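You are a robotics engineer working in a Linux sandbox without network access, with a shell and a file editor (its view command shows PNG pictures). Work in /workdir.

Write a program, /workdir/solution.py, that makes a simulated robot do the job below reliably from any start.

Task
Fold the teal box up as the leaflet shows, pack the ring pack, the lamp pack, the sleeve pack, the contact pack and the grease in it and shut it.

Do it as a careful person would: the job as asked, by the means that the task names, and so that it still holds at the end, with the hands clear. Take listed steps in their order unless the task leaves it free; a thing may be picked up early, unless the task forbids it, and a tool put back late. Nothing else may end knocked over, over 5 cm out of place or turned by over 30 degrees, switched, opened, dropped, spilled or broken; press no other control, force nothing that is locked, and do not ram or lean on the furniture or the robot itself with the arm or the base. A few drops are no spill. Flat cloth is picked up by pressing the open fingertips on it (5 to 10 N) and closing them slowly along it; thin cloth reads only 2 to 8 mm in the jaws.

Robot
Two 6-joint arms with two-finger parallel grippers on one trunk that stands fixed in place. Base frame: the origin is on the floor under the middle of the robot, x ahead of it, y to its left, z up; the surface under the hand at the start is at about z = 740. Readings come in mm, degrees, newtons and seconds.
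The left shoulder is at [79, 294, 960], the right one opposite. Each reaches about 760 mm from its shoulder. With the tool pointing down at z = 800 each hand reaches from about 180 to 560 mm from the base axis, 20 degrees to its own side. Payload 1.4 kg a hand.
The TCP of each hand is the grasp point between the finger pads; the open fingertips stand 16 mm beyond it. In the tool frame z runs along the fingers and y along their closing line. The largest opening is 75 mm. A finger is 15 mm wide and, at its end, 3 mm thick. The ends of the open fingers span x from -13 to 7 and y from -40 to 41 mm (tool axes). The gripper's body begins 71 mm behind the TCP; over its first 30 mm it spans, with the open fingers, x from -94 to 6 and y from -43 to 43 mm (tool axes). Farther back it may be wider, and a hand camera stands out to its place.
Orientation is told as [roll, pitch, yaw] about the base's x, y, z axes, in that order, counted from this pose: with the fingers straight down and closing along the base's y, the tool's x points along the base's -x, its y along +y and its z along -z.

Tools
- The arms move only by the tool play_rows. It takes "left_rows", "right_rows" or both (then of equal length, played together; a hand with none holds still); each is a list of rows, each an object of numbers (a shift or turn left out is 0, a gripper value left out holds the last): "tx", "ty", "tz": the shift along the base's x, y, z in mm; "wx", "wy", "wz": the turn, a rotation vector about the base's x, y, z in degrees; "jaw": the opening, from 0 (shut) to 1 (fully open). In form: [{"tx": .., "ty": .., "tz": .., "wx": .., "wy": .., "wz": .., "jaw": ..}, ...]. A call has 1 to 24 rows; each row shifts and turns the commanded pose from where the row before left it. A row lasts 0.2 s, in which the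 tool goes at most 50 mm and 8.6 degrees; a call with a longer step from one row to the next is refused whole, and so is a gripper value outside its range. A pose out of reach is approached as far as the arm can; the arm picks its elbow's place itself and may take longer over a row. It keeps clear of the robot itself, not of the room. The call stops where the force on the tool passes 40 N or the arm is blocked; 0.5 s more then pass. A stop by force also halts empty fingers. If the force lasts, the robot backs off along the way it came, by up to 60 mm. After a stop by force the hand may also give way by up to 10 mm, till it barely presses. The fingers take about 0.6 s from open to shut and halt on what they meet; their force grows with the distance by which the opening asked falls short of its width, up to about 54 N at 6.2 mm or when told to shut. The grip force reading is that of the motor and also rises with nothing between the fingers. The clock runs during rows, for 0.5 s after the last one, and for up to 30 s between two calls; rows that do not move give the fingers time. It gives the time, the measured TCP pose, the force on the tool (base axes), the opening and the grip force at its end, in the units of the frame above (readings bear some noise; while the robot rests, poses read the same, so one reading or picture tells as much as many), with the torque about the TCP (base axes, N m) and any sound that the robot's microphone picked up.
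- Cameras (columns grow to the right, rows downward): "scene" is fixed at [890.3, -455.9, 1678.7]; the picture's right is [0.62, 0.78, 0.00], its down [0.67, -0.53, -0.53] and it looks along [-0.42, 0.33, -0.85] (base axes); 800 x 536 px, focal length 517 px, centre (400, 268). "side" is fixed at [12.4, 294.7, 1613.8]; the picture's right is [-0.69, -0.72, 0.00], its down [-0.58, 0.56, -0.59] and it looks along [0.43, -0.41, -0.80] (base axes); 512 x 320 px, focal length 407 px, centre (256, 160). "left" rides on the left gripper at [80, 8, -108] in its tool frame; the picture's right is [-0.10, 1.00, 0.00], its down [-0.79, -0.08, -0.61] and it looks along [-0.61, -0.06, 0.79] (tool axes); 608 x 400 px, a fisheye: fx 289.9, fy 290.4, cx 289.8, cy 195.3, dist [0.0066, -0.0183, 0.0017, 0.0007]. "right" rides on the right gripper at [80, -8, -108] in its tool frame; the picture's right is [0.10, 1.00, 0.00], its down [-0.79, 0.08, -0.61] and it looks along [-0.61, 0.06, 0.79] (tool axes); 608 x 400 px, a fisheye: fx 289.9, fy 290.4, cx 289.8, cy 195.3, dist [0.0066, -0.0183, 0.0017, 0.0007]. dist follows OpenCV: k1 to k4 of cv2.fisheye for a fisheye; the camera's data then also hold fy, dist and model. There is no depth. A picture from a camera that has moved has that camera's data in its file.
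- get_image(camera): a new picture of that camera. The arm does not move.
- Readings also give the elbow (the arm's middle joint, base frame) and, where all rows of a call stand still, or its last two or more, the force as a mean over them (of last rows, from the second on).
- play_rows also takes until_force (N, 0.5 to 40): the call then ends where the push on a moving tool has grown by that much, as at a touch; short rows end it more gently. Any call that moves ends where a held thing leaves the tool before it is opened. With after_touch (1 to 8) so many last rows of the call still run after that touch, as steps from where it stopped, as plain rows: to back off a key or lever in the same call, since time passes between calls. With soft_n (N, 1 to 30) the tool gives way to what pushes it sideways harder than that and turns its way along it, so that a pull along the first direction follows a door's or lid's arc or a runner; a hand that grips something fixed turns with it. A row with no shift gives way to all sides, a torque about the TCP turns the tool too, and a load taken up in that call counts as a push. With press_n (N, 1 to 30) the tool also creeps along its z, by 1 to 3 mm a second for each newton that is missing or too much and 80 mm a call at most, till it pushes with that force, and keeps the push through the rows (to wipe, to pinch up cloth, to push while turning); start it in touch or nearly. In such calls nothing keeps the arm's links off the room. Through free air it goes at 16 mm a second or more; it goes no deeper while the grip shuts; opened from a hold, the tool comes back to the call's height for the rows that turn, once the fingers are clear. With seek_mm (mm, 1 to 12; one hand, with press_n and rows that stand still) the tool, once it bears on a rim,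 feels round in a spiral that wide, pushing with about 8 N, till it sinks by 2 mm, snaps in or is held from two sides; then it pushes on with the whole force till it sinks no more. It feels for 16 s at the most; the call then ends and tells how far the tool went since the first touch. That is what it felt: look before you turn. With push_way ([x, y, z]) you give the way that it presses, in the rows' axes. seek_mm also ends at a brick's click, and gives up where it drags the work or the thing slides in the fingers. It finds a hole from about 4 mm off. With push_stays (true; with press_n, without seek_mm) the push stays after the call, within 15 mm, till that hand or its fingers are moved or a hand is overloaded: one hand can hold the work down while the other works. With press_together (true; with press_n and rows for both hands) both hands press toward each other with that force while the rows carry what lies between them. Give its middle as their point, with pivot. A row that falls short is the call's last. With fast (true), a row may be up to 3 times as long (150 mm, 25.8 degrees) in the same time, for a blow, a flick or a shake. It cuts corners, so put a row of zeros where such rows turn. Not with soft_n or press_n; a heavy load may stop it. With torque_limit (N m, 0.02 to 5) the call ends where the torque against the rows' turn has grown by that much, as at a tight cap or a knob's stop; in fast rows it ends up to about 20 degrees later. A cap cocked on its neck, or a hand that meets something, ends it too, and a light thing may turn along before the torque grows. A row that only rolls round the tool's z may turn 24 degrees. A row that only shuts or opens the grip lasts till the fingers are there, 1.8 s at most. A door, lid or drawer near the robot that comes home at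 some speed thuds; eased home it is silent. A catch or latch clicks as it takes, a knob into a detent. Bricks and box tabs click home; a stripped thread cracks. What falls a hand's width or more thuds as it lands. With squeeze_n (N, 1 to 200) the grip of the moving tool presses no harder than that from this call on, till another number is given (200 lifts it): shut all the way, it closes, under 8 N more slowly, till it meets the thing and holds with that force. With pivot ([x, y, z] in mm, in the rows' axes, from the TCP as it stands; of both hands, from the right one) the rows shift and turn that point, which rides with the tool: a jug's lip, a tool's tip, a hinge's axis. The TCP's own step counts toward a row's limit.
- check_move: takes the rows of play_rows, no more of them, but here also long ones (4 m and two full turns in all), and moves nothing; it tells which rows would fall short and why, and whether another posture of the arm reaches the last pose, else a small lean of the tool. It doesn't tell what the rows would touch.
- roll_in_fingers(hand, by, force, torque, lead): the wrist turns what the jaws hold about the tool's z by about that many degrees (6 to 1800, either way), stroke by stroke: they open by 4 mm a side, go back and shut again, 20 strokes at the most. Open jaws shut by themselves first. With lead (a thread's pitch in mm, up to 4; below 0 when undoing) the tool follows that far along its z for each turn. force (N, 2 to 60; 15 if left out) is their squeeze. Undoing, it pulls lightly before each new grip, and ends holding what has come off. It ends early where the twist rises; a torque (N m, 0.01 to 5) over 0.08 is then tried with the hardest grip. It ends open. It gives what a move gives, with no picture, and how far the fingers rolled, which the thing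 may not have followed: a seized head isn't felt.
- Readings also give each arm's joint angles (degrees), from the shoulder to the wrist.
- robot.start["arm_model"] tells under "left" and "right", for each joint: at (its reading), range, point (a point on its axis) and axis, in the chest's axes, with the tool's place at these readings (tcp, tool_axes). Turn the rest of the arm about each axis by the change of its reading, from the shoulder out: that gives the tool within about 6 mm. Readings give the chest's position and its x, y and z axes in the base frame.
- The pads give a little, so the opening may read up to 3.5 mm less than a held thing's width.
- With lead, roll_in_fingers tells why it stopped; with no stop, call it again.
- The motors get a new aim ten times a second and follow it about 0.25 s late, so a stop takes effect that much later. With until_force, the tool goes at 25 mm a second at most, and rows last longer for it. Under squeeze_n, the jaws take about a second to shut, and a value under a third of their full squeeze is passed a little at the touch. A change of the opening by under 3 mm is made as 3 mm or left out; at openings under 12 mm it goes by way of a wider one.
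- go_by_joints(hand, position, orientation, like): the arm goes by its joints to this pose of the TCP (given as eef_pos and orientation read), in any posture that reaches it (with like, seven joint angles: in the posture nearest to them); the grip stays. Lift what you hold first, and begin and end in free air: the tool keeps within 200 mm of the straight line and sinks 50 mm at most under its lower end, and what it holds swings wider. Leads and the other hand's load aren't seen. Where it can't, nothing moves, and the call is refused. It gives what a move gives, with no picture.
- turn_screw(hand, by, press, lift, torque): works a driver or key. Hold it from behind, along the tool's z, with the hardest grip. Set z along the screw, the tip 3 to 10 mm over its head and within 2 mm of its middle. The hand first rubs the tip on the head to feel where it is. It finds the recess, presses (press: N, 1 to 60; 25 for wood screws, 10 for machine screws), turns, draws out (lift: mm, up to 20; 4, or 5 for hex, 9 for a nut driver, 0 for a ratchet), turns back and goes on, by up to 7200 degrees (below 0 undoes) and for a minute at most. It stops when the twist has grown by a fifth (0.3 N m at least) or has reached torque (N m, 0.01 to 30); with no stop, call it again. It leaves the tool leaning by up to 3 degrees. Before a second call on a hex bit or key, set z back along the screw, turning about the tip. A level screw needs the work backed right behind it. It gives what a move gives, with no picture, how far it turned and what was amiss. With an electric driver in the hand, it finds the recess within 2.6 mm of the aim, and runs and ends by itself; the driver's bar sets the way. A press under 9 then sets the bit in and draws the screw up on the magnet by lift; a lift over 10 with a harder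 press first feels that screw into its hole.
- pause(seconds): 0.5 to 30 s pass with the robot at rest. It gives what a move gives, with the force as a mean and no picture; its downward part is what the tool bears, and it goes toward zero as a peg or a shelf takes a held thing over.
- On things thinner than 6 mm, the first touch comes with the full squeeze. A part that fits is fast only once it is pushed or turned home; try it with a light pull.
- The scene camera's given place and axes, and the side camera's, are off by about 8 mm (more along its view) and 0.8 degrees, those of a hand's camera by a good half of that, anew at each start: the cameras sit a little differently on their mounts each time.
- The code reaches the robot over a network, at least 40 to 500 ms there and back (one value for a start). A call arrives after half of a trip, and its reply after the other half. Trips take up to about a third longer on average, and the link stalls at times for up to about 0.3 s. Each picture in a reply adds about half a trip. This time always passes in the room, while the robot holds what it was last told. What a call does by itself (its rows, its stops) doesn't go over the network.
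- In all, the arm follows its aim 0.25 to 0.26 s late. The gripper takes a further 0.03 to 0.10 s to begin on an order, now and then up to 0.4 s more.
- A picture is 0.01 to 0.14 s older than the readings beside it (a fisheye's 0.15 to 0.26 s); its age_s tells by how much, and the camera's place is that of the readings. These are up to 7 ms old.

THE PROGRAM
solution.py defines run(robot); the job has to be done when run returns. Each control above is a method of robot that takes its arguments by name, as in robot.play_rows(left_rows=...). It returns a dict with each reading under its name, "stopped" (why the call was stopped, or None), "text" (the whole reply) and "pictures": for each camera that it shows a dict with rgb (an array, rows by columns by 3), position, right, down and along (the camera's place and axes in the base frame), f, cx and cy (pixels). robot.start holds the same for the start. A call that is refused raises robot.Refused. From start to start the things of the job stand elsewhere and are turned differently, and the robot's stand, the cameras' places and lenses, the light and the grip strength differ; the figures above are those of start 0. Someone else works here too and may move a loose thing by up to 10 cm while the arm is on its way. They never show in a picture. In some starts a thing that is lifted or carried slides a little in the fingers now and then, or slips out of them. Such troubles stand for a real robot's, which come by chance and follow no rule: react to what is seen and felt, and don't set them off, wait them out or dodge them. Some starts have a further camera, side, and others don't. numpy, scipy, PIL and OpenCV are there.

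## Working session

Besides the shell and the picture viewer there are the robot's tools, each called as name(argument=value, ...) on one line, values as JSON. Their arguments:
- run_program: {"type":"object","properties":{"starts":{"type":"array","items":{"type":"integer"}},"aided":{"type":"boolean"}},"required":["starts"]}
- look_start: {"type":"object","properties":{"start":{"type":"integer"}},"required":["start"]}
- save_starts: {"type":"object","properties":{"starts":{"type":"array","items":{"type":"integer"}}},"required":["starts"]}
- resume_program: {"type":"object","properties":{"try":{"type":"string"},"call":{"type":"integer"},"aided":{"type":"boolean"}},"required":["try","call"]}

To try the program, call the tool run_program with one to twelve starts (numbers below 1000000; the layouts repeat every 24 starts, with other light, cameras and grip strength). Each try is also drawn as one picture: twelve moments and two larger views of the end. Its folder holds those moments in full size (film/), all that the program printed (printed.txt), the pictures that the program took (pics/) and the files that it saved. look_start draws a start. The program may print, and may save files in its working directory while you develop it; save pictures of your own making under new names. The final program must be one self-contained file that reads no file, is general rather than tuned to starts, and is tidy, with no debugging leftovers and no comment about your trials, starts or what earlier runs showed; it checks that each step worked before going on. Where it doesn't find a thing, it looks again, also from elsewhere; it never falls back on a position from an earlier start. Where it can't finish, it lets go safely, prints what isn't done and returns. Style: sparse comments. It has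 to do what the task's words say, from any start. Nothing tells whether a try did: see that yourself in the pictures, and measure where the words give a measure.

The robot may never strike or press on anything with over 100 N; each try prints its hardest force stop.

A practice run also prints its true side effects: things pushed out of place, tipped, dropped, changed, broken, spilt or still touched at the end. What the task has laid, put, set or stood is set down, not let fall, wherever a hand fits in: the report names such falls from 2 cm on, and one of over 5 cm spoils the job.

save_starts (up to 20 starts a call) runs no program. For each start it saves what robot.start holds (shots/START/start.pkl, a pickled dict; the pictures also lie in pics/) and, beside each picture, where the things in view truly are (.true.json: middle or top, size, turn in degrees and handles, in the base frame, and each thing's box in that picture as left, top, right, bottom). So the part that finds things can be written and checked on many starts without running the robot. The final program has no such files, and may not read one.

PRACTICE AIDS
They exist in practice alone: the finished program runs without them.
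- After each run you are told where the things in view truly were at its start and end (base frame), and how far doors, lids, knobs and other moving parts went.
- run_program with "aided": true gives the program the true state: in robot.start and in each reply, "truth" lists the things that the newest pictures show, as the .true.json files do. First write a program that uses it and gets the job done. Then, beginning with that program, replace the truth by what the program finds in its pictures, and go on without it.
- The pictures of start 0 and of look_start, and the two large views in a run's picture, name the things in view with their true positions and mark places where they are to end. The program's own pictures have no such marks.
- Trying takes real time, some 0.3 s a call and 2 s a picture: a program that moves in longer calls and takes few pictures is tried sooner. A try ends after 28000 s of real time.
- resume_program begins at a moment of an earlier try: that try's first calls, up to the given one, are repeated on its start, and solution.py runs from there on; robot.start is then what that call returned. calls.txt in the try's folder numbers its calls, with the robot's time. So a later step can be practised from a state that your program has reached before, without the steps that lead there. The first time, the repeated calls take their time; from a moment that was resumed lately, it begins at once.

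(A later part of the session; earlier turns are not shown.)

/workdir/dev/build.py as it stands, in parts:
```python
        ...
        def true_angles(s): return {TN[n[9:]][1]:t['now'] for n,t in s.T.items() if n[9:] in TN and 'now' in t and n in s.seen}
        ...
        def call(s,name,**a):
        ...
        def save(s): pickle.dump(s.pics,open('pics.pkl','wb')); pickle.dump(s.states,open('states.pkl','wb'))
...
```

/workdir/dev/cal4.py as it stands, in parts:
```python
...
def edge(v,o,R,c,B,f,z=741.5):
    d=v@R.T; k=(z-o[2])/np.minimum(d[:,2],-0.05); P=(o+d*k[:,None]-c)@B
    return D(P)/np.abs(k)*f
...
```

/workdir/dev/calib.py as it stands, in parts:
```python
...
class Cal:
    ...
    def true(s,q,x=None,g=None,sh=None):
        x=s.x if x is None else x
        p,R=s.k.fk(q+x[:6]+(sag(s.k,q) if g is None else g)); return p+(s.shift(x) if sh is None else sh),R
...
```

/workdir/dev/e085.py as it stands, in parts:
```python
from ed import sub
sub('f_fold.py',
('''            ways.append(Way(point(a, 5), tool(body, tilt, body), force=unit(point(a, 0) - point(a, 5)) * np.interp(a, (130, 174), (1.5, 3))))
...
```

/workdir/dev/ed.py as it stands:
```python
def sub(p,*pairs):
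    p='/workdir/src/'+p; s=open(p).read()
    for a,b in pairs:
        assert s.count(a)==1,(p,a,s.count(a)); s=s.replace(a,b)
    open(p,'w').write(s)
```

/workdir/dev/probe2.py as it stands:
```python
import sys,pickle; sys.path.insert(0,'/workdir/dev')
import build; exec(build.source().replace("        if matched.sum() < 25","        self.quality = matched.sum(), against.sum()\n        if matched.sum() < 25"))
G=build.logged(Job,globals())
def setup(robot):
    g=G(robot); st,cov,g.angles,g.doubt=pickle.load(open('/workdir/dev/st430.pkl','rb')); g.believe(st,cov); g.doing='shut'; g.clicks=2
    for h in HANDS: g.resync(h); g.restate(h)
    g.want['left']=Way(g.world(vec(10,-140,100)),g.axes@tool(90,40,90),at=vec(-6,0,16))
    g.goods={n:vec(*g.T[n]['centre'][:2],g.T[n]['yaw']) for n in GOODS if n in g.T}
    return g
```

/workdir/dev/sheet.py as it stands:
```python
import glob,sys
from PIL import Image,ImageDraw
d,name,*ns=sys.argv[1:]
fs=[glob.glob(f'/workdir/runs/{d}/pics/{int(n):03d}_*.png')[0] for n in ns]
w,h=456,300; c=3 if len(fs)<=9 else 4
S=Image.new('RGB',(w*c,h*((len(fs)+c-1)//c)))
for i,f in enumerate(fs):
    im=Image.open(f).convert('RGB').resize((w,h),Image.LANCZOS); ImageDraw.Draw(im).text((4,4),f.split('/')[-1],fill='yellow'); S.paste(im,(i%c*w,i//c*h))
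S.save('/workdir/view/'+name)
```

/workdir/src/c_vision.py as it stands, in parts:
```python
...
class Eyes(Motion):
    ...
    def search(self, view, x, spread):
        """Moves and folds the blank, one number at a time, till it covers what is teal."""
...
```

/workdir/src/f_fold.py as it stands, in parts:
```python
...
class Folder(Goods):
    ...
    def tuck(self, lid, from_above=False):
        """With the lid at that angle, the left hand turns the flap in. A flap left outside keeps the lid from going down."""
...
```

resume_program(try="086_start430", call=386, aided=true)

```text
start 430: the program ran to its end; ended at 737 s after 19 calls; force stops 0; side effects: kitbox lid is still touched; picture: runs/088_start430/film.png
truly, at the start (base frame, mm): teal box middle [514.0, -161.0, 741.0], turned 175.0 degrees; ring pack middle [541.0, 224.0, 750.0], turned 53.0 degrees; teal box inside top [514.0, -162.0, 743.0], turned 175.0 degrees; lamp pack middle [420.0, 229.0, 751.0], turned 116.0 degrees; sleeve pack middle [346.0, 43.0, 750.0], turned 21.0 degrees; contact pack middle [543.0, 108.0, 749.0], turned -44.0 degrees; grease middle [313.0, 160.0, 750.0], turned 113.0 degrees; teal box right side middle [386.0, -150.0, 741.0], turned to 0.0 degrees (shut 90.0, open 0.0); teal box right front ear middle [396.0, -38.0, 741.0], turned to -0.0 degrees (shut 90.0, open 0.0); teal box right back ear middle [377.0, -262.0, 741.0], turned to 0.0 degrees (shut 90.0, open 0.0); teal box front wall middle [523.0, -48.0, 741.0], turned to -0.0 degrees (shut 90.0, open 0.0); teal box wall top middle [526.0, -18.0, 741.0], turned to -0.0 degrees (shut 90.0, open 0.0); teal box inner wall middle [528.0, 11.0, 741.0], turned to -0.0 degrees (shut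 90.0, open 0.0); teal box back wall middle [505.0, -274.0, 741.0], turned to -0.0 degrees (shut 90.0, open 0.0); teal box right lid wing middle [378.0, -375.0, 741.0], turned to 0.0 degrees (shut 90.0, open 0.0); green patch plug middle [405.0, 369.0, 745.0], turned -78.0 degrees
truly, at the end (base frame, mm): teal box middle [410.0, -25.0, 741.0], turned -150.0 degrees; teal box lid middle [413.0, -29.0, 799.0], turned to 86.2 degrees (shut 90.0, open 0.0); teal box right lid wing middle [329.0, -71.0, 779.0], turned to 99.4 degrees (shut 90.0, open 0.0); teal box wall top middle [369.0, 48.0, 795.0], turned to 81.1 degrees (shut 90.0, open 0.0); teal box lid flap middle [363.0, 58.0, 792.0], turned to 35.8 degrees (shut 90.0, open 0.0); teal box right side middle [322.0, -75.0, 768.0], turned to 89.1 degrees (shut 90.0, open 0.0); teal box inner wall middle [371.0, 44.0, 769.0], turned to 98.1 degrees (shut 90.0, open 0.0); teal box front wall middle [367.0, 51.0, 768.0], turned to 89.5 degrees (shut 90.0, open 0.0); teal box right front ear middle [306.0, 11.0, 768.0], turned to 89.6 degrees (shut 90.0, open 0.0); teal box back wall middle [453.0, -100.0, 768.0], turned to 90.5 degrees (shut 90.0, open 0.0); teal box right back ear middle [389.0, -133.0, 768.0], turned to 90.5 degrees (shut 90.0, open 0.0); teal box left lid wing middle [492.0, 22.0, 779.0], turned to 98.7 degrees (shut 90.0, open 0.0); teal box left side middle [499.0, 26.0, 768.0], turned to 89.1 degrees (shut 90.0, open 0.0); green patch plug middle [405.0, 369.0, 745.0], turned -78.0 degrees; green patch lead middle [287.0, 403.0, 743.0]; green patch plug middle [382.0, 480.0, 745.0], turned -78.0 degrees
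truly, parts that move: teal box right side turns from 90 (shut) to 0 (open) degrees: 0 at the start, 0 to 89.1 on the way, 89.1 at the end; teal box right front ear turns from 90 (shut) to 0 (open) degrees: -0 at the start, -0 to 89.6 on the way, 89.6 at the end; teal box right back ear turns from 90 (shut) to 0 (open) degrees: 0 at the start, 0 to 93.2 on the way, 90.5 at the end; teal box front wall turns from 90 (shut) to 0 (open) degrees: -0 at the start, -0 to 89.5 on the way, 89.5 at the end; teal box wall top turns from 90 (shut) to 0 (open) degrees: -0 at the start, -0 to 81.1 on the way, 81.1 at the end; teal box inner wall turns from 90 (shut) to 0 (open) degrees: -0 at the start, -0 to 98.2 on the way, 98.1 at the end; teal box back wall turns from 90 (shut) to 0 (open) degrees: -0 at the start, -0 to 90.5 on the way, 90.5 at the end; teal box right lid wing turns from 90 (shut) to 0 (open) degrees: 0 at the start, 0 to 99.5 on the way, 99.4 at the end
```

```bash
cd /workdir; cat runs/088_start430/out.txt | cut -c1-200; python3 - <<'EOF'
import glob
from PIL import Image
fs=sorted(glob.glob('/workdir/runs/088_start430/pics/*.png'))[-7:-1]
print(fs)
S=Image.new('RGB',(1824,900))
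for i,f in enumerate(fs):
    im=Image.open(f).convert('RGB')
    if 'scene' in f: im=im.crop((220,200,524,450)).resize((608,500),Image.LANCZOS)
    S.paste(im,(i//2*608,i%2*400))
S.save('/workdir/view/a.png')
EOF
```

```text
#1 restate t=721 | 406,-23,211 Lid=70 Rw=100 Flap=53 T=81 F=90 I=98 R=89 RBe=93 B=85 RFe=90 Lw=99 L=89
#2 restate t=722 | RBe=92
#3 run t=723 r[15 2 107] e[3 2 -8] F[2 0 -1] o0/43 | Lid=69
#4 run t=724 l[11 -137 139] e[1 -2 -3] F[0 0 -2] o70/0 | 
#5 run t=725 r[14 3 99] e[2 1 0] F[2 0 1] o0/43 | Lid=72 RBe=90
#6 run t=728 l[9 -90 77] e[-1 0 1] F[-1 -1 1] o70/0 | Flap=64
#7 run t=730 l[10 -76 69] e[0 -8 -7] F[1 -5 -1] o70/0 | Flap=84 RBe=89
#8 run t=730 l[11 -69 69] e[1 -10 -7] F[2 -5 -1] o70/0 | Flap=94
#11 run t=732 r[14 -1 90] e[2 5 15] F[4 5 10] o0/44 | 407,-24,211 Lid=74 Rw=99 Flap=88 B=88 ri=468,-28,753 la=388,2,754 sl=436,34,753 gr=388,-81,754
#12 run t=733 r[11 -6 69] e[-1 0 8] F[3 3 7] o0/43 | 410,-25,210 Lid=84 Flap=55 RBe=90 B=90 ri=471,-30,753 la=391,1,754 sl=440,32,753 gr=390,-82,753
#15 run t=736 l[9 -137 101] e[-1 3 1] F[-1 2 -1] o70/0 | Flap=51
#16 run t=737 r[12 -7 63] e[0 1 7] F[4 1 8] o0/43 | Lid=86 Flap=36
{'lid': 86.2, 'near wing': 99.4, 'flap': 35.8, 'rim': 81.1, 'front': 89.5, 'inner': 98.1, 'near side': 89.1, 'near back ear': 90.5, 'back': 90.5, 'near front ear': 89.6, 'far wing': 98.7, 'far side': 
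['/workdir/runs/088_start430/pics/446_left.png', '/workdir/runs/088_start430/pics/447_scene.png', '/workdir/runs/088_start430/pics/450_left.png', '/workdir/runs/088_start430/pics/451_scene.png', '/workdir/runs/088_start430/pics/454_left.png', '/workdir/runs/088_start430/pics/455_scene.png']
```

View /workdir/view/a.png

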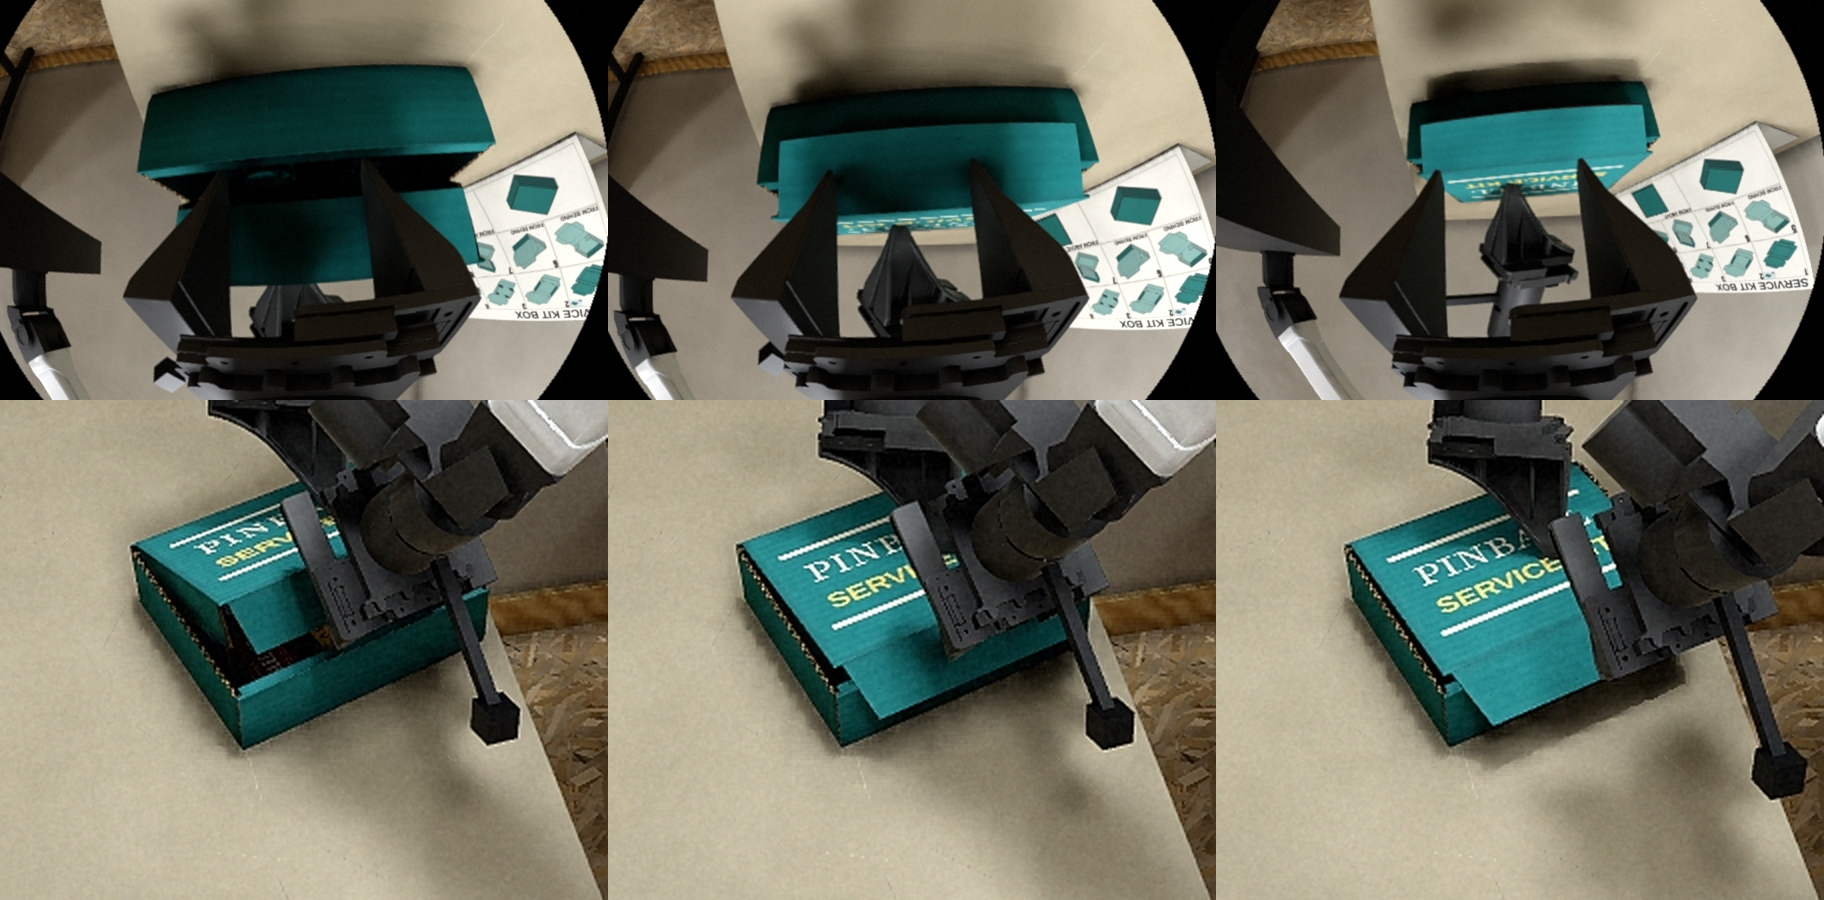

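```bash
cd /workdir; cat > dev/tuckstat.py <<'EOF'
import glob,re,sys,numpy as np
for f in sorted(sum((glob.glob(f'/workdir/runs/{p}*/out.txt') for p in sys.argv[1:]),[])):
    A={};rows=[];prev=None;n=0;box=None;out=[]
    for l in open(f):
        if not l.startswith('#'): continue
        w=l.split()[1]; head,_,tail=l.partition('|')
        hand='l' if ' l[' in head else 'r'
        if prev and prev[0] in('tuck','run') and prev[1]=='l' and hand=='r' and -80<prev[2][1]<-40:
            B,L,F=A.get('B',0),A['Lid'],A['Flap']; r=np.radians
            cy=86.4+52.8*np.cos(r(B))+163.8*np.cos(r(B+L)); cz=1.5+52.8*np.sin(r(B))+163.8*np.sin(r(B+L))
            out.append(f"B{B} L{L} F{F} edge({cy+47*np.cos(r(B+L+F)):.0f},{cz+47*np.sin(r(B+L+F)):.0f}) l{prev[2]} {prev[3]} ->"+re.search(r'r\[.*?\] e\[.*?\] F\[.*?\]',head)[0]+tail.split('ri=')[0].rstrip())
        A.update({k:int(v) for k,v in re.findall(r' (B|Lid|Flap)=(-?\d+)',tail)})
        m=re.search(r' l\[(.*?)\] e\[.*?\] (F\[.*?\])',head)
        prev=(w,hand,[int(x) for x in m[1].split()] if m else None,m and m[2])
    for o in out: print(f[14:26],o)
EOF
python3 dev/tuckstat.py 07 08 | cut -c1-170
```

```text
079_start241 B90 L65 F110 edge(-66,77) l[12, -66, 67] F[1 -6 -1] ->r[11 1 79] e[-1 7 4] F[0 2 4] 404,-22,208 B=87 Lid=81 Flap=100
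079_start250 B39 L65 F106 edge(47,170) l[12, -68, 68] F[1 -4 0] ->r[12 -1 73] e[0 5 3] F[0 2 3] 403,-31,209 Lid=84 Flap=93
079_start254 B38 L66 F103 edge(47,172) l[9, -68, 72] F[0 -3 -1] ->r[14 -3 70] e[2 3 -2] F[-2 1 2] 412,-31,211 Lid=85 Flap=93
079_start264 B86 L73 F94 edge(-77,68) l[9, -65, 81] F[1 -4 1] ->r[13 2 87] e[1 9 12] F[3 4 10] Lid=78 Flap=90
079_start264 B85 L68 F97 edge(-71,84) l[12, -69, 68] F[1 -3 -2] ->r[10 2 92] e[-2 8 18] F[7 4 11] 411,-18,208 Lid=73 Flap=100
079_start267 B91 L64 F109 edge(-68,77) l[11, -65, 70] F[1 -4 -1] ->r[10 0 75] e[-2 6 4] F[-1 4 2] 398,-26,208 B=88 Lid=82 Flap=99
079_start268 B85 L73 F95 edge(-75,71) l[9, -62, 81] F[2 -5 1] ->r[13 2 86] e[1 9 12] F[4 6 8] 417,-30,209 Lid=78 Flap=87
079_start268 B85 L69 F93 edge(-75,83) l[11, -69, 67] F[-1 -3 -2] ->r[13 -2 72] e[1 5 -3] F[0 1 1] 421,-20,208 B=87 Lid=86 Flap=92
079_start270 B39 L65 F104 edge(46,172) l[12, -68, 71] F[0 -4 -1] ->r[14 0 71] e[2 7 -4] F[0 1 2] 411,-32,211 Lid=87 Flap=91
079_start271 B39 L66 F107 edge(45,168) l[11, -67, 70] F[1 -9 -1] ->r[11 -5 68] e[-1 2 -3] F[0 1 2] 416,-26,211 Lid=87 Flap=91
081_start241 B90 L66 F108 edge(-68,74) l[10, -67, 70] F[1 -4 -2] ->r[6 -2 77] e[-6 4 5] F[2 2 4] 409,-27,209 B=87 Lid=82 Flap=98
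081_start254 B38 L64 F105 edge(52,173) l[11, -67, 72] F[0 -4 0] ->r[9 -1 78] e[-3 6 3] F[-1 3 3] 404,-27,210 Lid=81 Flap=98
081_start255 B39 L66 F109 edge(46,167) l[11, -66, 70] F[0 -5 -1] ->r[16 -1 67] e[4 6 -2] F[1 1 1] 410,-27,210 Lid=88 Flap=92
081_start259 B90 L67 F105 edge(-71,72) l[11, -68, 68] F[0 -5 -1] ->r[11 -2 70] e[-1 5 0] F[0 3 3] 409,-27,210 Lid=86 Flap=92
081_start298 B39 L66 F106 edge(45,169) l[13, -66, 69] F[0 -4 -3] ->r[13 -1 69] e[1 6 -1] F[-1 2 3] 411,-33,209 Lid=86 Flap=92
081_start304 B90 L64 F110 edge(-66,79) l[11, -66, 64] F[2 -7 1] ->r[10 7 88] e[-2 13 18] F[3 5 11] 409,-11,210 B=86 Lid=74 Flap=104
081_start305 B36 L67 F102 edge(50,172) l[8, -68, 70] F[4 -8 -1] ->r[14 -3 69] e[2 3 -1] F[0 0 1] 414,-33,211 Lid=86 Flap=93
081_start308 B38 L66 F104 edge(47,171) l[9, -66, 69] F[1 -5 -1] ->r[12 -1 68] e[0 6 -3] F[-4 2 1] 417,-29,213 Lid=85 Flap=94
081_start309 B37 L64 F106 edge(55,173) l[9, -67, 68] F[0 -5 -1] ->r[12 0 71] e[0 7 -1] F[-5 3 1] 412,-27,209 Lid=85 Flap=93
082_start336 B90 L64 F110 edge(-66,79) l[13, -66, 68] F[1 -4 0] ->r[8 4 89] e[-4 11 20] F[2 6 10] 403,-20,209 B=89 Rw=98 Lid=70 Flap=105 la=388,3,754 sl=435,36,753 co=336
082_start338 B91 L64 F108 edge(-69,77) l[12, -66, 69] F[1 -4 -2] ->r[9 1 91] e[-3 8 20] F[4 5 11] F=89 B=89 Lid=71 Flap=105 gr=381,-81,754
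082_start339 B38 L66 F106 edge(48,169) l[12, -67, 69] F[1 -5 -1] ->r[12 0 72] e[0 6 2] F[-6 2 1] 410,-32,209 Lid=85 Flap=93
082_start341 B38 L66 F109 edge(49,167) l[9, -66, 71] F[-1 -6 0] ->r[15 -2 70] e[3 5 -4] F[5 1 2] 410,-30,210 Lid=87 Flap=92
082_start345 B39 L65 F110 edge(49,167) l[10, -65, 70] F[1 -4 -2] ->r[12 -1 69] e[0 5 -1] F[3 1 3] 414,-23,210 Lid=86 Flap=92
082_start347 B38 L66 F105 edge(47,170) l[14, -66, 71] F[0 -5 -1] ->r[13 -2 67] e[1 5 0] F[-1 0 2] 407,-32,209 Lid=87 Flap=92
082_start348 B38 L67 F104 edge(45,169) l[10, -67, 69] F[1 -4 -1] ->r[14 -3 68] e[2 4 -2] F[0 1 2] 412,-35,211 Lid=86 Flap=93
082_start349 B39 L65 F103 edge(46,172) l[9, -67, 68] F[0 -4 -1] ->r[12 -2 68] e[0 4 -2] F[6 2 2] 410,-26,210 Lid=87 Flap=91
082_start354 B39 L65 F107 edge(48,169) l[10, -66, 69] F[1 -5 -1] ->r[13 -2 68] e[1 5 0] F[1 1 3] 413,-38,211 Lid=87 Flap=91
082_start356 B38 L66 F104 edge(47,171) l[9, -68, 67] F[0 -3 -2] ->r[14 1 67] e[2 7 -3] F[-2 1 2] 415,-26,210 Lid=88 Flap=91
082_start359 B39 L64 F103 edge(48,174) l[11, -68, 69] F[2 -7 0] ->r[11 -2 72] e[-1 4 3] F[-2 1 2] 410,-23,209 Lid=84 Flap=92
083_start361 B90 L65 F108 edge(-68,77) l[15, -67, 68] F[1 -5 -1] ->r[8 3 91] e[-4 9 22] F[3 6 11] 403,-25,209 F=89 Lid=70 Flap=106 la=388,3,754 sl=438,30,753
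083_start364 B90 L64 F104 edge(-71,80) l[10, -67, 71] F[1 -7 0] ->r[12 -2 69] e[0 5 0] F[-4 2 1] 410,-28,209 Lid=86 Flap=92
083_start366 B38 L66 F104 edge(47,171) l[9, -68, 71] F[2 -6 -1] ->r[13 -2 66] e[1 4 -5] F[0 1 2] 415,-22,212 Lid=87 Flap=92
083_start367 B91 L65 F108 edge(-69,74) l[9, -65, 68] F[0 -6 0] ->r[11 2 72] e[-1 8 1] F[-1 2 4] 407,-29,209 Lid=85 Flap=92
083_start370 B39 L65 F109 edge(48,168) l[10, -66, 70] F[3 -6 -1] ->r[10 -1 81] e[-2 6 12] F[0 2 4] 409,-22,210 Lid=78 Flap=101
083_start374 B38 L67 F104 edge(45,169) l[12, -67, 70] F[1 -6 0] ->r[14 -4 66] e[2 2 -3] F[0 2 3] 408,-36,212 Lid=88 Flap=92
083_start375 B90 L64 F108 edge(-67,80) l[12, -67, 69] F[1 -5 -1] ->r[8 2 76] e[-4 8 8] F[-1 2 3] 402,-27,208 B=88 Lid=81 Flap=100
083_start376 B90 L65 F110 edge(-66,77) l[12, -66, 69] F[1 -7 -2] ->r[8 0 77] e[-4 6 9] F[1 0 3] 409,-26,209 B=88 Lid=82 Flap=99
083_start377 B90 L66 F109 edge(-67,74) l[13, -66, 70] F[1 -5 -1] ->r[9 1 73] e[-3 7 3] F[-4 3 2] 399,-32,209 Lid=86 Flap=92
083_start381 B39 L66 F105 edge(44,169) l[12, -67, 71] F[0 -5 -2] ->r[10 -3 69] e[-2 3 -3] F[-6 3 1] 412,-26,210 Lid=87 Flap=92
083_start382 B39 L66 F104 edge(44,170) l[12, -66, 72] F[0 -2 0] ->r[13 -1 68] e[1 6 -4] F[5 0 2] 412,-28,212 Lid=86 Flap=92
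084_start344 B39 L66 F109 edge(46,167) l[11, -64, 68] F[2 -6 0] ->r[9 -1 90] e[-3 5 19] F[5 5 12] 408,-22,209 Lid=69 F=89 Flap=106
084_start345 B39 L66 F104 edge(44,170) l[12, -67, 70] F[2 -4 0] ->r[15 -2 69] e[3 4 -2] F[0 2 4] 406,-28,209 Lid=86 Flap=92
084_start370 B39 L66 F105 edge(44,169) l[11, -66, 68] F[1 -3 0] ->r[12 0 88] e[0 6 17] F[2 5 8] 408,-24,210 Lid=73 la=395,2,754 sl=444,31,753 co=343,-25,752 gr=390,-81,75
084_start379 B38 L65 F106 edge(50,171) l[8, -69, 71] F[1 -5 0] ->r[10 -1 71] e[-2 5 0] F[0 2 3] 400,-31,211 B=87 Lid=86 Flap=92
084_start385 B90 L65 F106 edge(-69,77) l[14, -67, 70] F[0 -4 -1] ->r[9 -1 72] e[-3 5 1] F[-1 2 2] 401,-30,209 Lid=86 Flap=92
084_start387 B39 L66 F104 edge(44,170) l[9, -68, 71] F[0 -5 -2] ->r[16 -1 68] e[4 5 0] F[-3 2 2] 410,-30,211 Lid=87 Flap=91
084_start388 B91 L65 F108 edge(-69,74) l[11, -65, 68] F[2 -6 -2] ->r[10 1 71] e[-2 8 2] F[1 1 0] 408,-33,209 Lid=86 Flap=92
084_start390 B90 L65 F110 edge(-66,77) l[11, -65, 71] F[1 -5 -2] ->r[7 0 81] e[-5 7 12] F[0 3 6] 404,-26,209 B=88 Lid=79 Flap=102
084_start396 B39 L65 F103 edge(46,172) l[9, -68, 67] F[1 -6 1] ->r[11 -3 91] e[-1 3 16] F[2 5 12] 413,-20,212 Lid=70 Flap=98
084_start399 B39 L66 F106 edge(45,169) l[11, -68, 71] F[-1 -4 -2] ->r[11 0 71] e[-1 6 1] F[0 1 2] 409,-31,209 Lid=85 Flap=93
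084_start402 B90 L66 F109 edge(-67,74) l[10, -66, 72] F[1 -6 -1] ->r[9 -2 75] e[-3 4 7] F[3 1 3] 399,-27,208 B=87 Lid=84 Flap=92
084_start407 B38 L65 F100 edge(48,175) l[13, -69, 70] F[1 -5 0] ->r[12 -3 71] e[0 4 -3] F[5 0 3] 415,-26,212 Lid=84 Flap=94
088_start430 B85 L72 F94 edge(-75,74) l[11, -69, 69] F[2 -5 -1] ->r[14 -1 90] e[2 5 15] F[4 5 10] 407,-24,211 Lid=74 Rw=99 Flap=88 B=88
```

```bash
cd /workdir; cat dev/ed.py; cat > dev/e089.py <<'EOF'
from ed import sub
sub('f_fold','self.tucked = self.tuck(63) or self.tuck(63, True) or self.tuck(59, True)',
 'self.tucked = self.tuck(63, -66) or any(self.tuck(*how, True) for how in ((60, -57), (56, -50), (63, -50), (58, -64)))')
sub('f_fold','''    def tuck(self, lid, from_above=False):
        """With the lid at that angle, the left hand turns the flap in. A flap left outside keeps the lid from going down."""''',
'''    def tuck(self, lid, reach, from_above=False):
        """With the lid at that angle, the left hand pushes the flap in. A flap left outside keeps the lid from going down."""''')
sub('f_fold','Way(vec(10, -68, 76), force=Y * 2)','Way(vec(10, reach, 76), force=Y * 2)')
EOF
cd dev; python3 e089.py; cd ..; cat > solution.py <<'EOF'
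exec(open('/workdir/dev/probe2.py').read())
def run(robot):
    s=setup(robot)
    print(s.tuck(60,-57,True))
    s.call('get_image',camera='scene'); print(s.true_angles())
EOF
```

```text
def sub(p,*pairs):
    p='/workdir/src/'+p; s=open(p).read()
    for a,b in pairs:
        assert s.count(a)==1,(p,a,s.count(a)); s=s.replace(a,b)
    open(p,'w').write(s)
Traceback (most recent call last):
  File "/workdir/dev/e089.py", line 2, in <module>
    sub('f_fold','self.tucked = self.tuck(63) or self.tuck(63, True) or self.tuck(59, True)',
    ~~~^^^^^^^^^^^^^^^^^^^^^^^^^^^^^^^^^^^^^^^^^^^^^^^^^^^^^^^^^^^^^^^^^^^^^^^^^^^^^^^^^^^^^^
     'self.tucked = self.tuck(63, -66) or any(self.tuck(*how, True) for how in ((60, -57), (56, -50), (63, -50), (58, -64)))')
     ^^^^^^^^^^^^^^^^^^^^^^^^^^^^^^^^^^^^^^^^^^^^^^^^^^^^^^^^^^^^^^^^^^^^^^^^^^^^^^^^^^^^^^^^^^^^^^^^^^^^^^^^^^^^^^^^^^^^^^^^^
  File "/workdir/dev/ed.py", line 2, in sub
    p='/workdir/src/'+p; s=open(p).read()
                           ~~~~^^^
FileNotFoundError: [Errno 2] No such file or directory: '/workdir/src/f_fold'
```

```bash
cd /workdir; cat > dev/e089.py <<'EOF'
from ed import sub
sub('f_fold.py',('self.tucked = self.tuck(63) or self.tuck(63, True) or self.tuck(59, True)',
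 'self.tucked = self.tuck(63, -66) or any(self.tuck(*how, True) for how in ((60, -57), (56, -50), (63, -50), (58, -64)))'),
('''    def tuck(self, lid, from_above=False):
        """With the lid at that angle, the left hand turns the flap in. A flap left outside keeps the lid from going down."""''',
'''    def tuck(self, lid, reach, from_above=False):
        """With the lid at that angle, the left hand pushes the flap in. A flap left outside keeps the lid from going down."""'''),
('Way(vec(10, -68, 76), force=Y * 2)','Way(vec(10, reach, 76), force=Y * 2)'))
EOF
cd dev; python3 e089.py && echo ok
```

```text
ok
```

resume_program(try="086_start430", call=386, aided=true)

```text
start 430: the program ran to its end; ended at 736 s after 12 calls; force stops 0; side effects: kitbox lid is still touched; picture: runs/089_start430/film.png
truly, at the start (base frame, mm): teal box middle [514.0, -161.0, 741.0], turned 175.0 degrees; ring pack middle [541.0, 224.0, 750.0], turned 53.0 degrees; teal box inside top [514.0, -162.0, 743.0], turned 175.0 degrees; lamp pack middle [420.0, 229.0, 751.0], turned 116.0 degrees; sleeve pack middle [346.0, 43.0, 750.0], turned 21.0 degrees; contact pack middle [543.0, 108.0, 749.0], turned -44.0 degrees; grease middle [313.0, 160.0, 750.0], turned 113.0 degrees; teal box right side middle [386.0, -150.0, 741.0], turned to 0.0 degrees (shut 90.0, open 0.0); teal box right front ear middle [396.0, -38.0, 741.0], turned to -0.0 degrees (shut 90.0, open 0.0); teal box right back ear middle [377.0, -262.0, 741.0], turned to 0.0 degrees (shut 90.0, open 0.0); teal box front wall middle [523.0, -48.0, 741.0], turned to -0.0 degrees (shut 90.0, open 0.0); teal box wall top middle [526.0, -18.0, 741.0], turned to -0.0 degrees (shut 90.0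, open 0.0); teal box inner wall middle [528.0, 11.0, 741.0], turned to -0.0 degrees (shut 90.0, open 0.0); teal box back wall middle [505.0, -274.0, 741.0], turned to -0.0 degrees (shut 90.0, open 0.0); teal box right lid wing middle [378.0, -375.0, 741.0], turned to 0.0 degrees (shut 90.0, open 0.0); green patch plug middle [405.0, 369.0, 745.0], turned -78.0 degrees
truly, at the end (base frame, mm): teal box middle [416.0, -37.0, 741.0], turned -151.0 degrees; teal box lid middle [419.0, -42.0, 791.0], turned to 93.0 degrees (shut 90.0, open 0.0); teal box wall top middle [376.0, 36.0, 795.0], turned to 81.0 degrees (shut 90.0, open 0.0); teal box right lid wing middle [336.0, -85.0, 771.0], turned to 99.1 degrees (shut 90.0, open 0.0); teal box lid flap middle [380.0, 29.0, 766.0], turned to 87.0 degrees (shut 90.0, open 0.0); teal box inner wall middle [378.0, 33.0, 770.0], turned to 98.2 degrees (shut 90.0, open 0.0); teal box right side middle [327.0, -86.0, 768.0], turned to 89.6 degrees (shut 90.0, open 0.0); teal box front wall middle [374.0, 39.0, 768.0], turned to 89.5 degrees (shut 90.0, open 0.0); teal box right front ear middle [313.0, 1.0, 768.0], turned to 89.6 degrees (shut 90.0, open 0.0); teal box right back ear middle [393.0, -144.0, 768.0], turned to 91.7 degrees (shut 90.0, open 0.0); teal box back wall middle [458.0, -113.0, 768.0], turned to 89.3 degrees (shut 90.0, open 0.0); teal box left lid wing middle [500.0, 6.0, 771.0], turned to 98.5 degrees (shut 90.0, open 0.0); teal box left side middle [505.0, 12.0, 768.0], turned to 89.6 degrees (shut 90.0, open 0.0); green patch plug middle [405.0, 369.0, 745.0], turned -78.0 degrees; green patch lead middle [287.0, 403.0, 743.0]; green patch plug middle [382.0, 480.0, 745.0], turned -78.0 degrees
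truly, parts that move: teal box right side turns from 90 (shut) to 0 (open) degrees: 0 at the start, 0 to 89.6 on the way, 89.6 at the end; teal box right front ear turns from 90 (shut) to 0 (open) degrees: -0 at the start, -0 to 89.6 on the way, 89.6 at the end; teal box right back ear turns from 90 (shut) to 0 (open) degrees: 0 at the start, 0 to 93.2 on the way, 91.7 at the end; teal box front wall turns from 90 (shut) to 0 (open) degrees: -0 at the start, -0 to 89.5 on the way, 89.5 at the end; teal box wall top turns from 90 (shut) to 0 (open) degrees: -0 at the start, -0 to 81 on the way, 81 at the end; teal box inner wall turns from 90 (shut) to 0 (open) degrees: -0 at the start, -0 to 98.2 on the way, 98.2 at the end; teal box back wall turns from 90 (shut) to 0 (open) degrees: -0 at the start, -0 to 89.3 on the way, 89.3 at the end; teal box right lid wing turns from 90 (shut) to 0 (open) degrees: 0 at the start, 0 to 99.5 on the way, 99.1 at the end
```

```bash
cd /workdir; cat runs/089_start430/out.txt | cut -c1-150
```

```text
#1 restate t=721 | 406,-23,211 Lid=70 Rw=100 Flap=53 T=81 F=90 I=98 R=89 RBe=93 B=85 RFe=90 Lw=99 L=89
#2 restate t=722 | 
#3 tuck t=723 r[15 2 107] e[3 1 -8] F[1 0 -3] o0/43 | Lid=69 RBe=92
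#4 tuck t=724 l[12 -137 138] e[2 -2 -4] F[2 -4 -3] o70/0 | 
#5 tuck t=725 r[15 4 103] e[3 -1 -1] F[1 -1 2] o0/43 | Lid=70 RBe=90
#6 tuck t=728 l[9 -90 77] e[-1 0 1] F[-1 0 1] o70/0 | Flap=60
#7 tuck t=730 l[11 -68 69] e[1 -11 -7] F[-2 0 -3] o70/0 | 407,-24,211 Flap=94 RBe=89
#8 tuck t=731 l[11 -55 70] e[1 -10 -6] F[1 -5 -1] o70/0 | Flap=109
#9 tuck t=732 r[13 -1 71] e[1 5 -3] F[0 1 1] o0/43 | 413,-32,209 Lid=86 Rw=99 Flap=91 B=87
#10 tuck t=734 l[9 -139 99] e[-1 1 -1] F[-2 3 -1] o70/0 | 416,-37,209 Lid=87
#11 tuck t=736 r[14 -4 54] e[2 5 -2] F[1 0 5] o0/43 | Lid=93 Flap=87 R=90 RBe=92 B=89 Lw=98 L=90
True
{'lid': 93.0, 'near wing': 99.1, 'flap': 87.0, 'rim': 81.0, 'front': 89.5, 'inner': 98.2, 'near side': 89.6, 'near back ear': 91.7, 'back': 89.3, 'nea
```

```bash
cd /workdir; ls runs/086_start427/pics/*.png | xargs -n1 basename | tr '\n' ' ' | tail -c 900; cat runs/086_start427/printed.txt; cat > dev/where.py <<'EOF'
import json,glob,sys
for f in sorted(glob.glob(f'/workdir/shots/{sys.argv[1]}/pics/*scene.true.json'))[:1]:
    d=json.load(open(f)); d=d if isinstance(d,list) else d.get('things',d)
    for t in d:
        if 'pack' in t['name'] or t['name'] in('grease','teal box'): print(t['name'],t.get('centre'),t.get('yaw'))
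EOF
python3 dev/where.py 19
```

```text
83_left.png 489_right.png 493_left.png 497_left.png 500_left.png 502_left.png 504_left.png 506_left.png 508_left.png 510_left.png 512_left.png 515_left.png 518_left.png 520_left.png 522_left.png 524_left.png 526_left.png 528_left.png 531_left.png 534_left.png 537_left.png 539_left.png 541_left.png 543_left.png 545_left.png 547_left.png 549_left.png 552_left.png 559_left.png 561_left.png 564_left.png 566_left.png 568_left.png 570_left.png 572_left.png 574_left.png 576_left.png 578_left.png 588_left.png 591_right.png 594_left.png 597_left.png 600_left.png 603_left.png 605_left.png 607_left.png 609_left.png 611_left.png 613_left.png 615_left.png 617_left.png 619_left.png 629_left.png 632_right.png 635_left.png 638_left.png 642_left.png 646_left.png 648_left.png 650_left.png 652_left.png 654_left.png 656_left.png 658_left.png 660_left.png 662_left.png 664_left.png 674_left.png 677_right.png packing the grease: the grease was not found
packing the grease: the grease was not found
packing the grease: the grease was not found
Not done: packing the grease (it failed every time), and all that comes after it.
teal box [499.0, -243.0, 741.0] -171.0
ring pack [547.0, 10.0, 750.0] -5.0
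lamp pack [668.0, 81.0, 751.0] -96.0
sleeve pack [580.0, 156.0, 750.0] -138.0
contact pack [395.0, -5.0, 749.0] -141.0
grease [442.0, 129.0, 750.0] -89.0
```

```bash
cd /workdir; ls runs/086_start427/pics/*left.png | xargs -n1 basename | cut -c1-3 | awk '$1>330 && $1<505' | tr '\n' ' '; python3 dev/sheet.py 086_start427 a.png $(ls runs/086_start427/pics/*left.png | xargs -n1 basename | cut -c1-3 | awk '$1>440 && $1<503' | tail -12)
```

```text
343 345 348 360 362 367 369 372 374 379 381 383 385 388 401 403 406 418 420 423 434 436 439 448 451 462 464 467 469 471 473 475 477 479 481 483 493 497 500 502 504 
```

View /workdir/view/a.png

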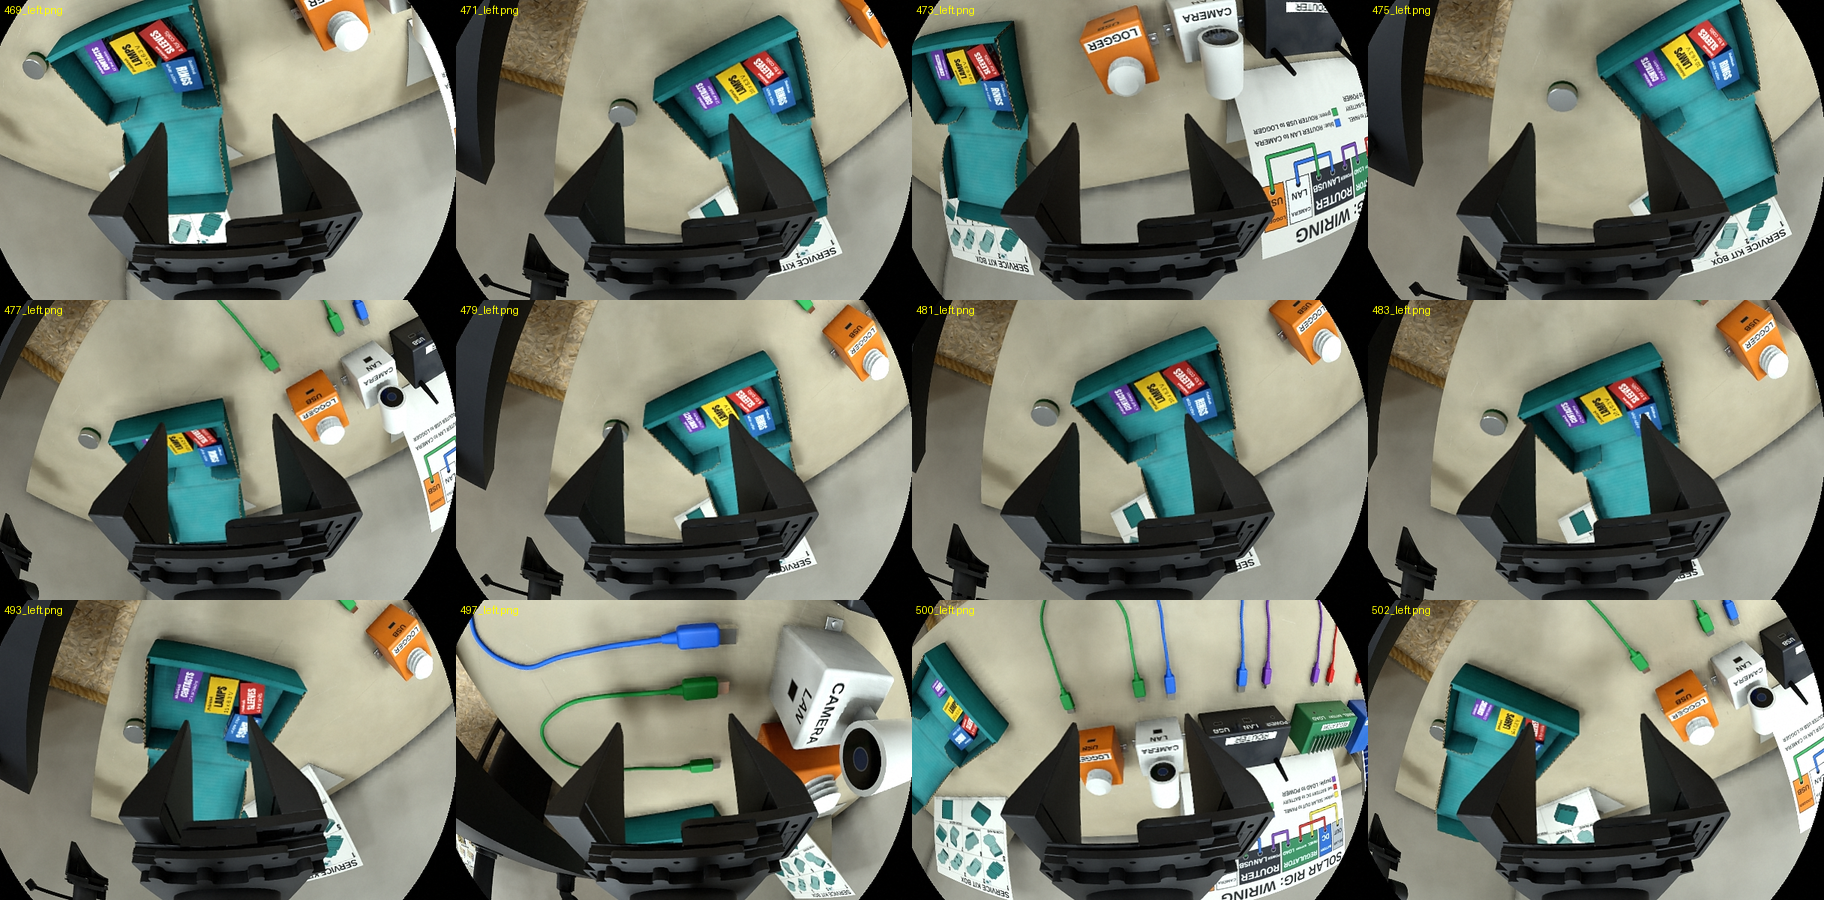

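```bash
cd /workdir; python3 dev/sheet.py 086_start427 a.png 362 367 369 372 381 385 436 439 448 451 462 464; sed -n 385,420p runs/086_start427/calls.txt | tr '\n' ';'
```

```text
385 725.2 s get_image;386 726.8 s play_rows;387 726.9 s get_image;388 728.7 s play_rows;389 730.3 s play_rows;390 730.4 s get_image;391 732.0 s play_rows;392 733.2 s play_rows;393 734.0 s play_rows;394 734.9 s play_rows;395 741.1 s play_rows;396 743.0 s play_rows;397 744.8 s play_rows;398 745.0 s get_image;399 748.5 s play_rows;400 750.1 s play_rows;401 750.3 s get_image;402 751.6 s play_rows;403 752.8 s play_rows;404 753.6 s play_rows;405 756.9 s play_rows;406 758.3 s play_rows;407 762.4 s play_rows;408 763.6 s play_rows;409 765.5 s play_rows;410 767.9 s play_rows;411 769.8 s play_rows;412 769.9 s get_image;413 771.4 s play_rows;414 771.6 s get_image;415 773.9 s play_rows;416 774.0 s get_image;417 776.3 s play_rows;418 776.4 s get_image;419 778.5 s play_rows;420 778.7 s get_image;
```

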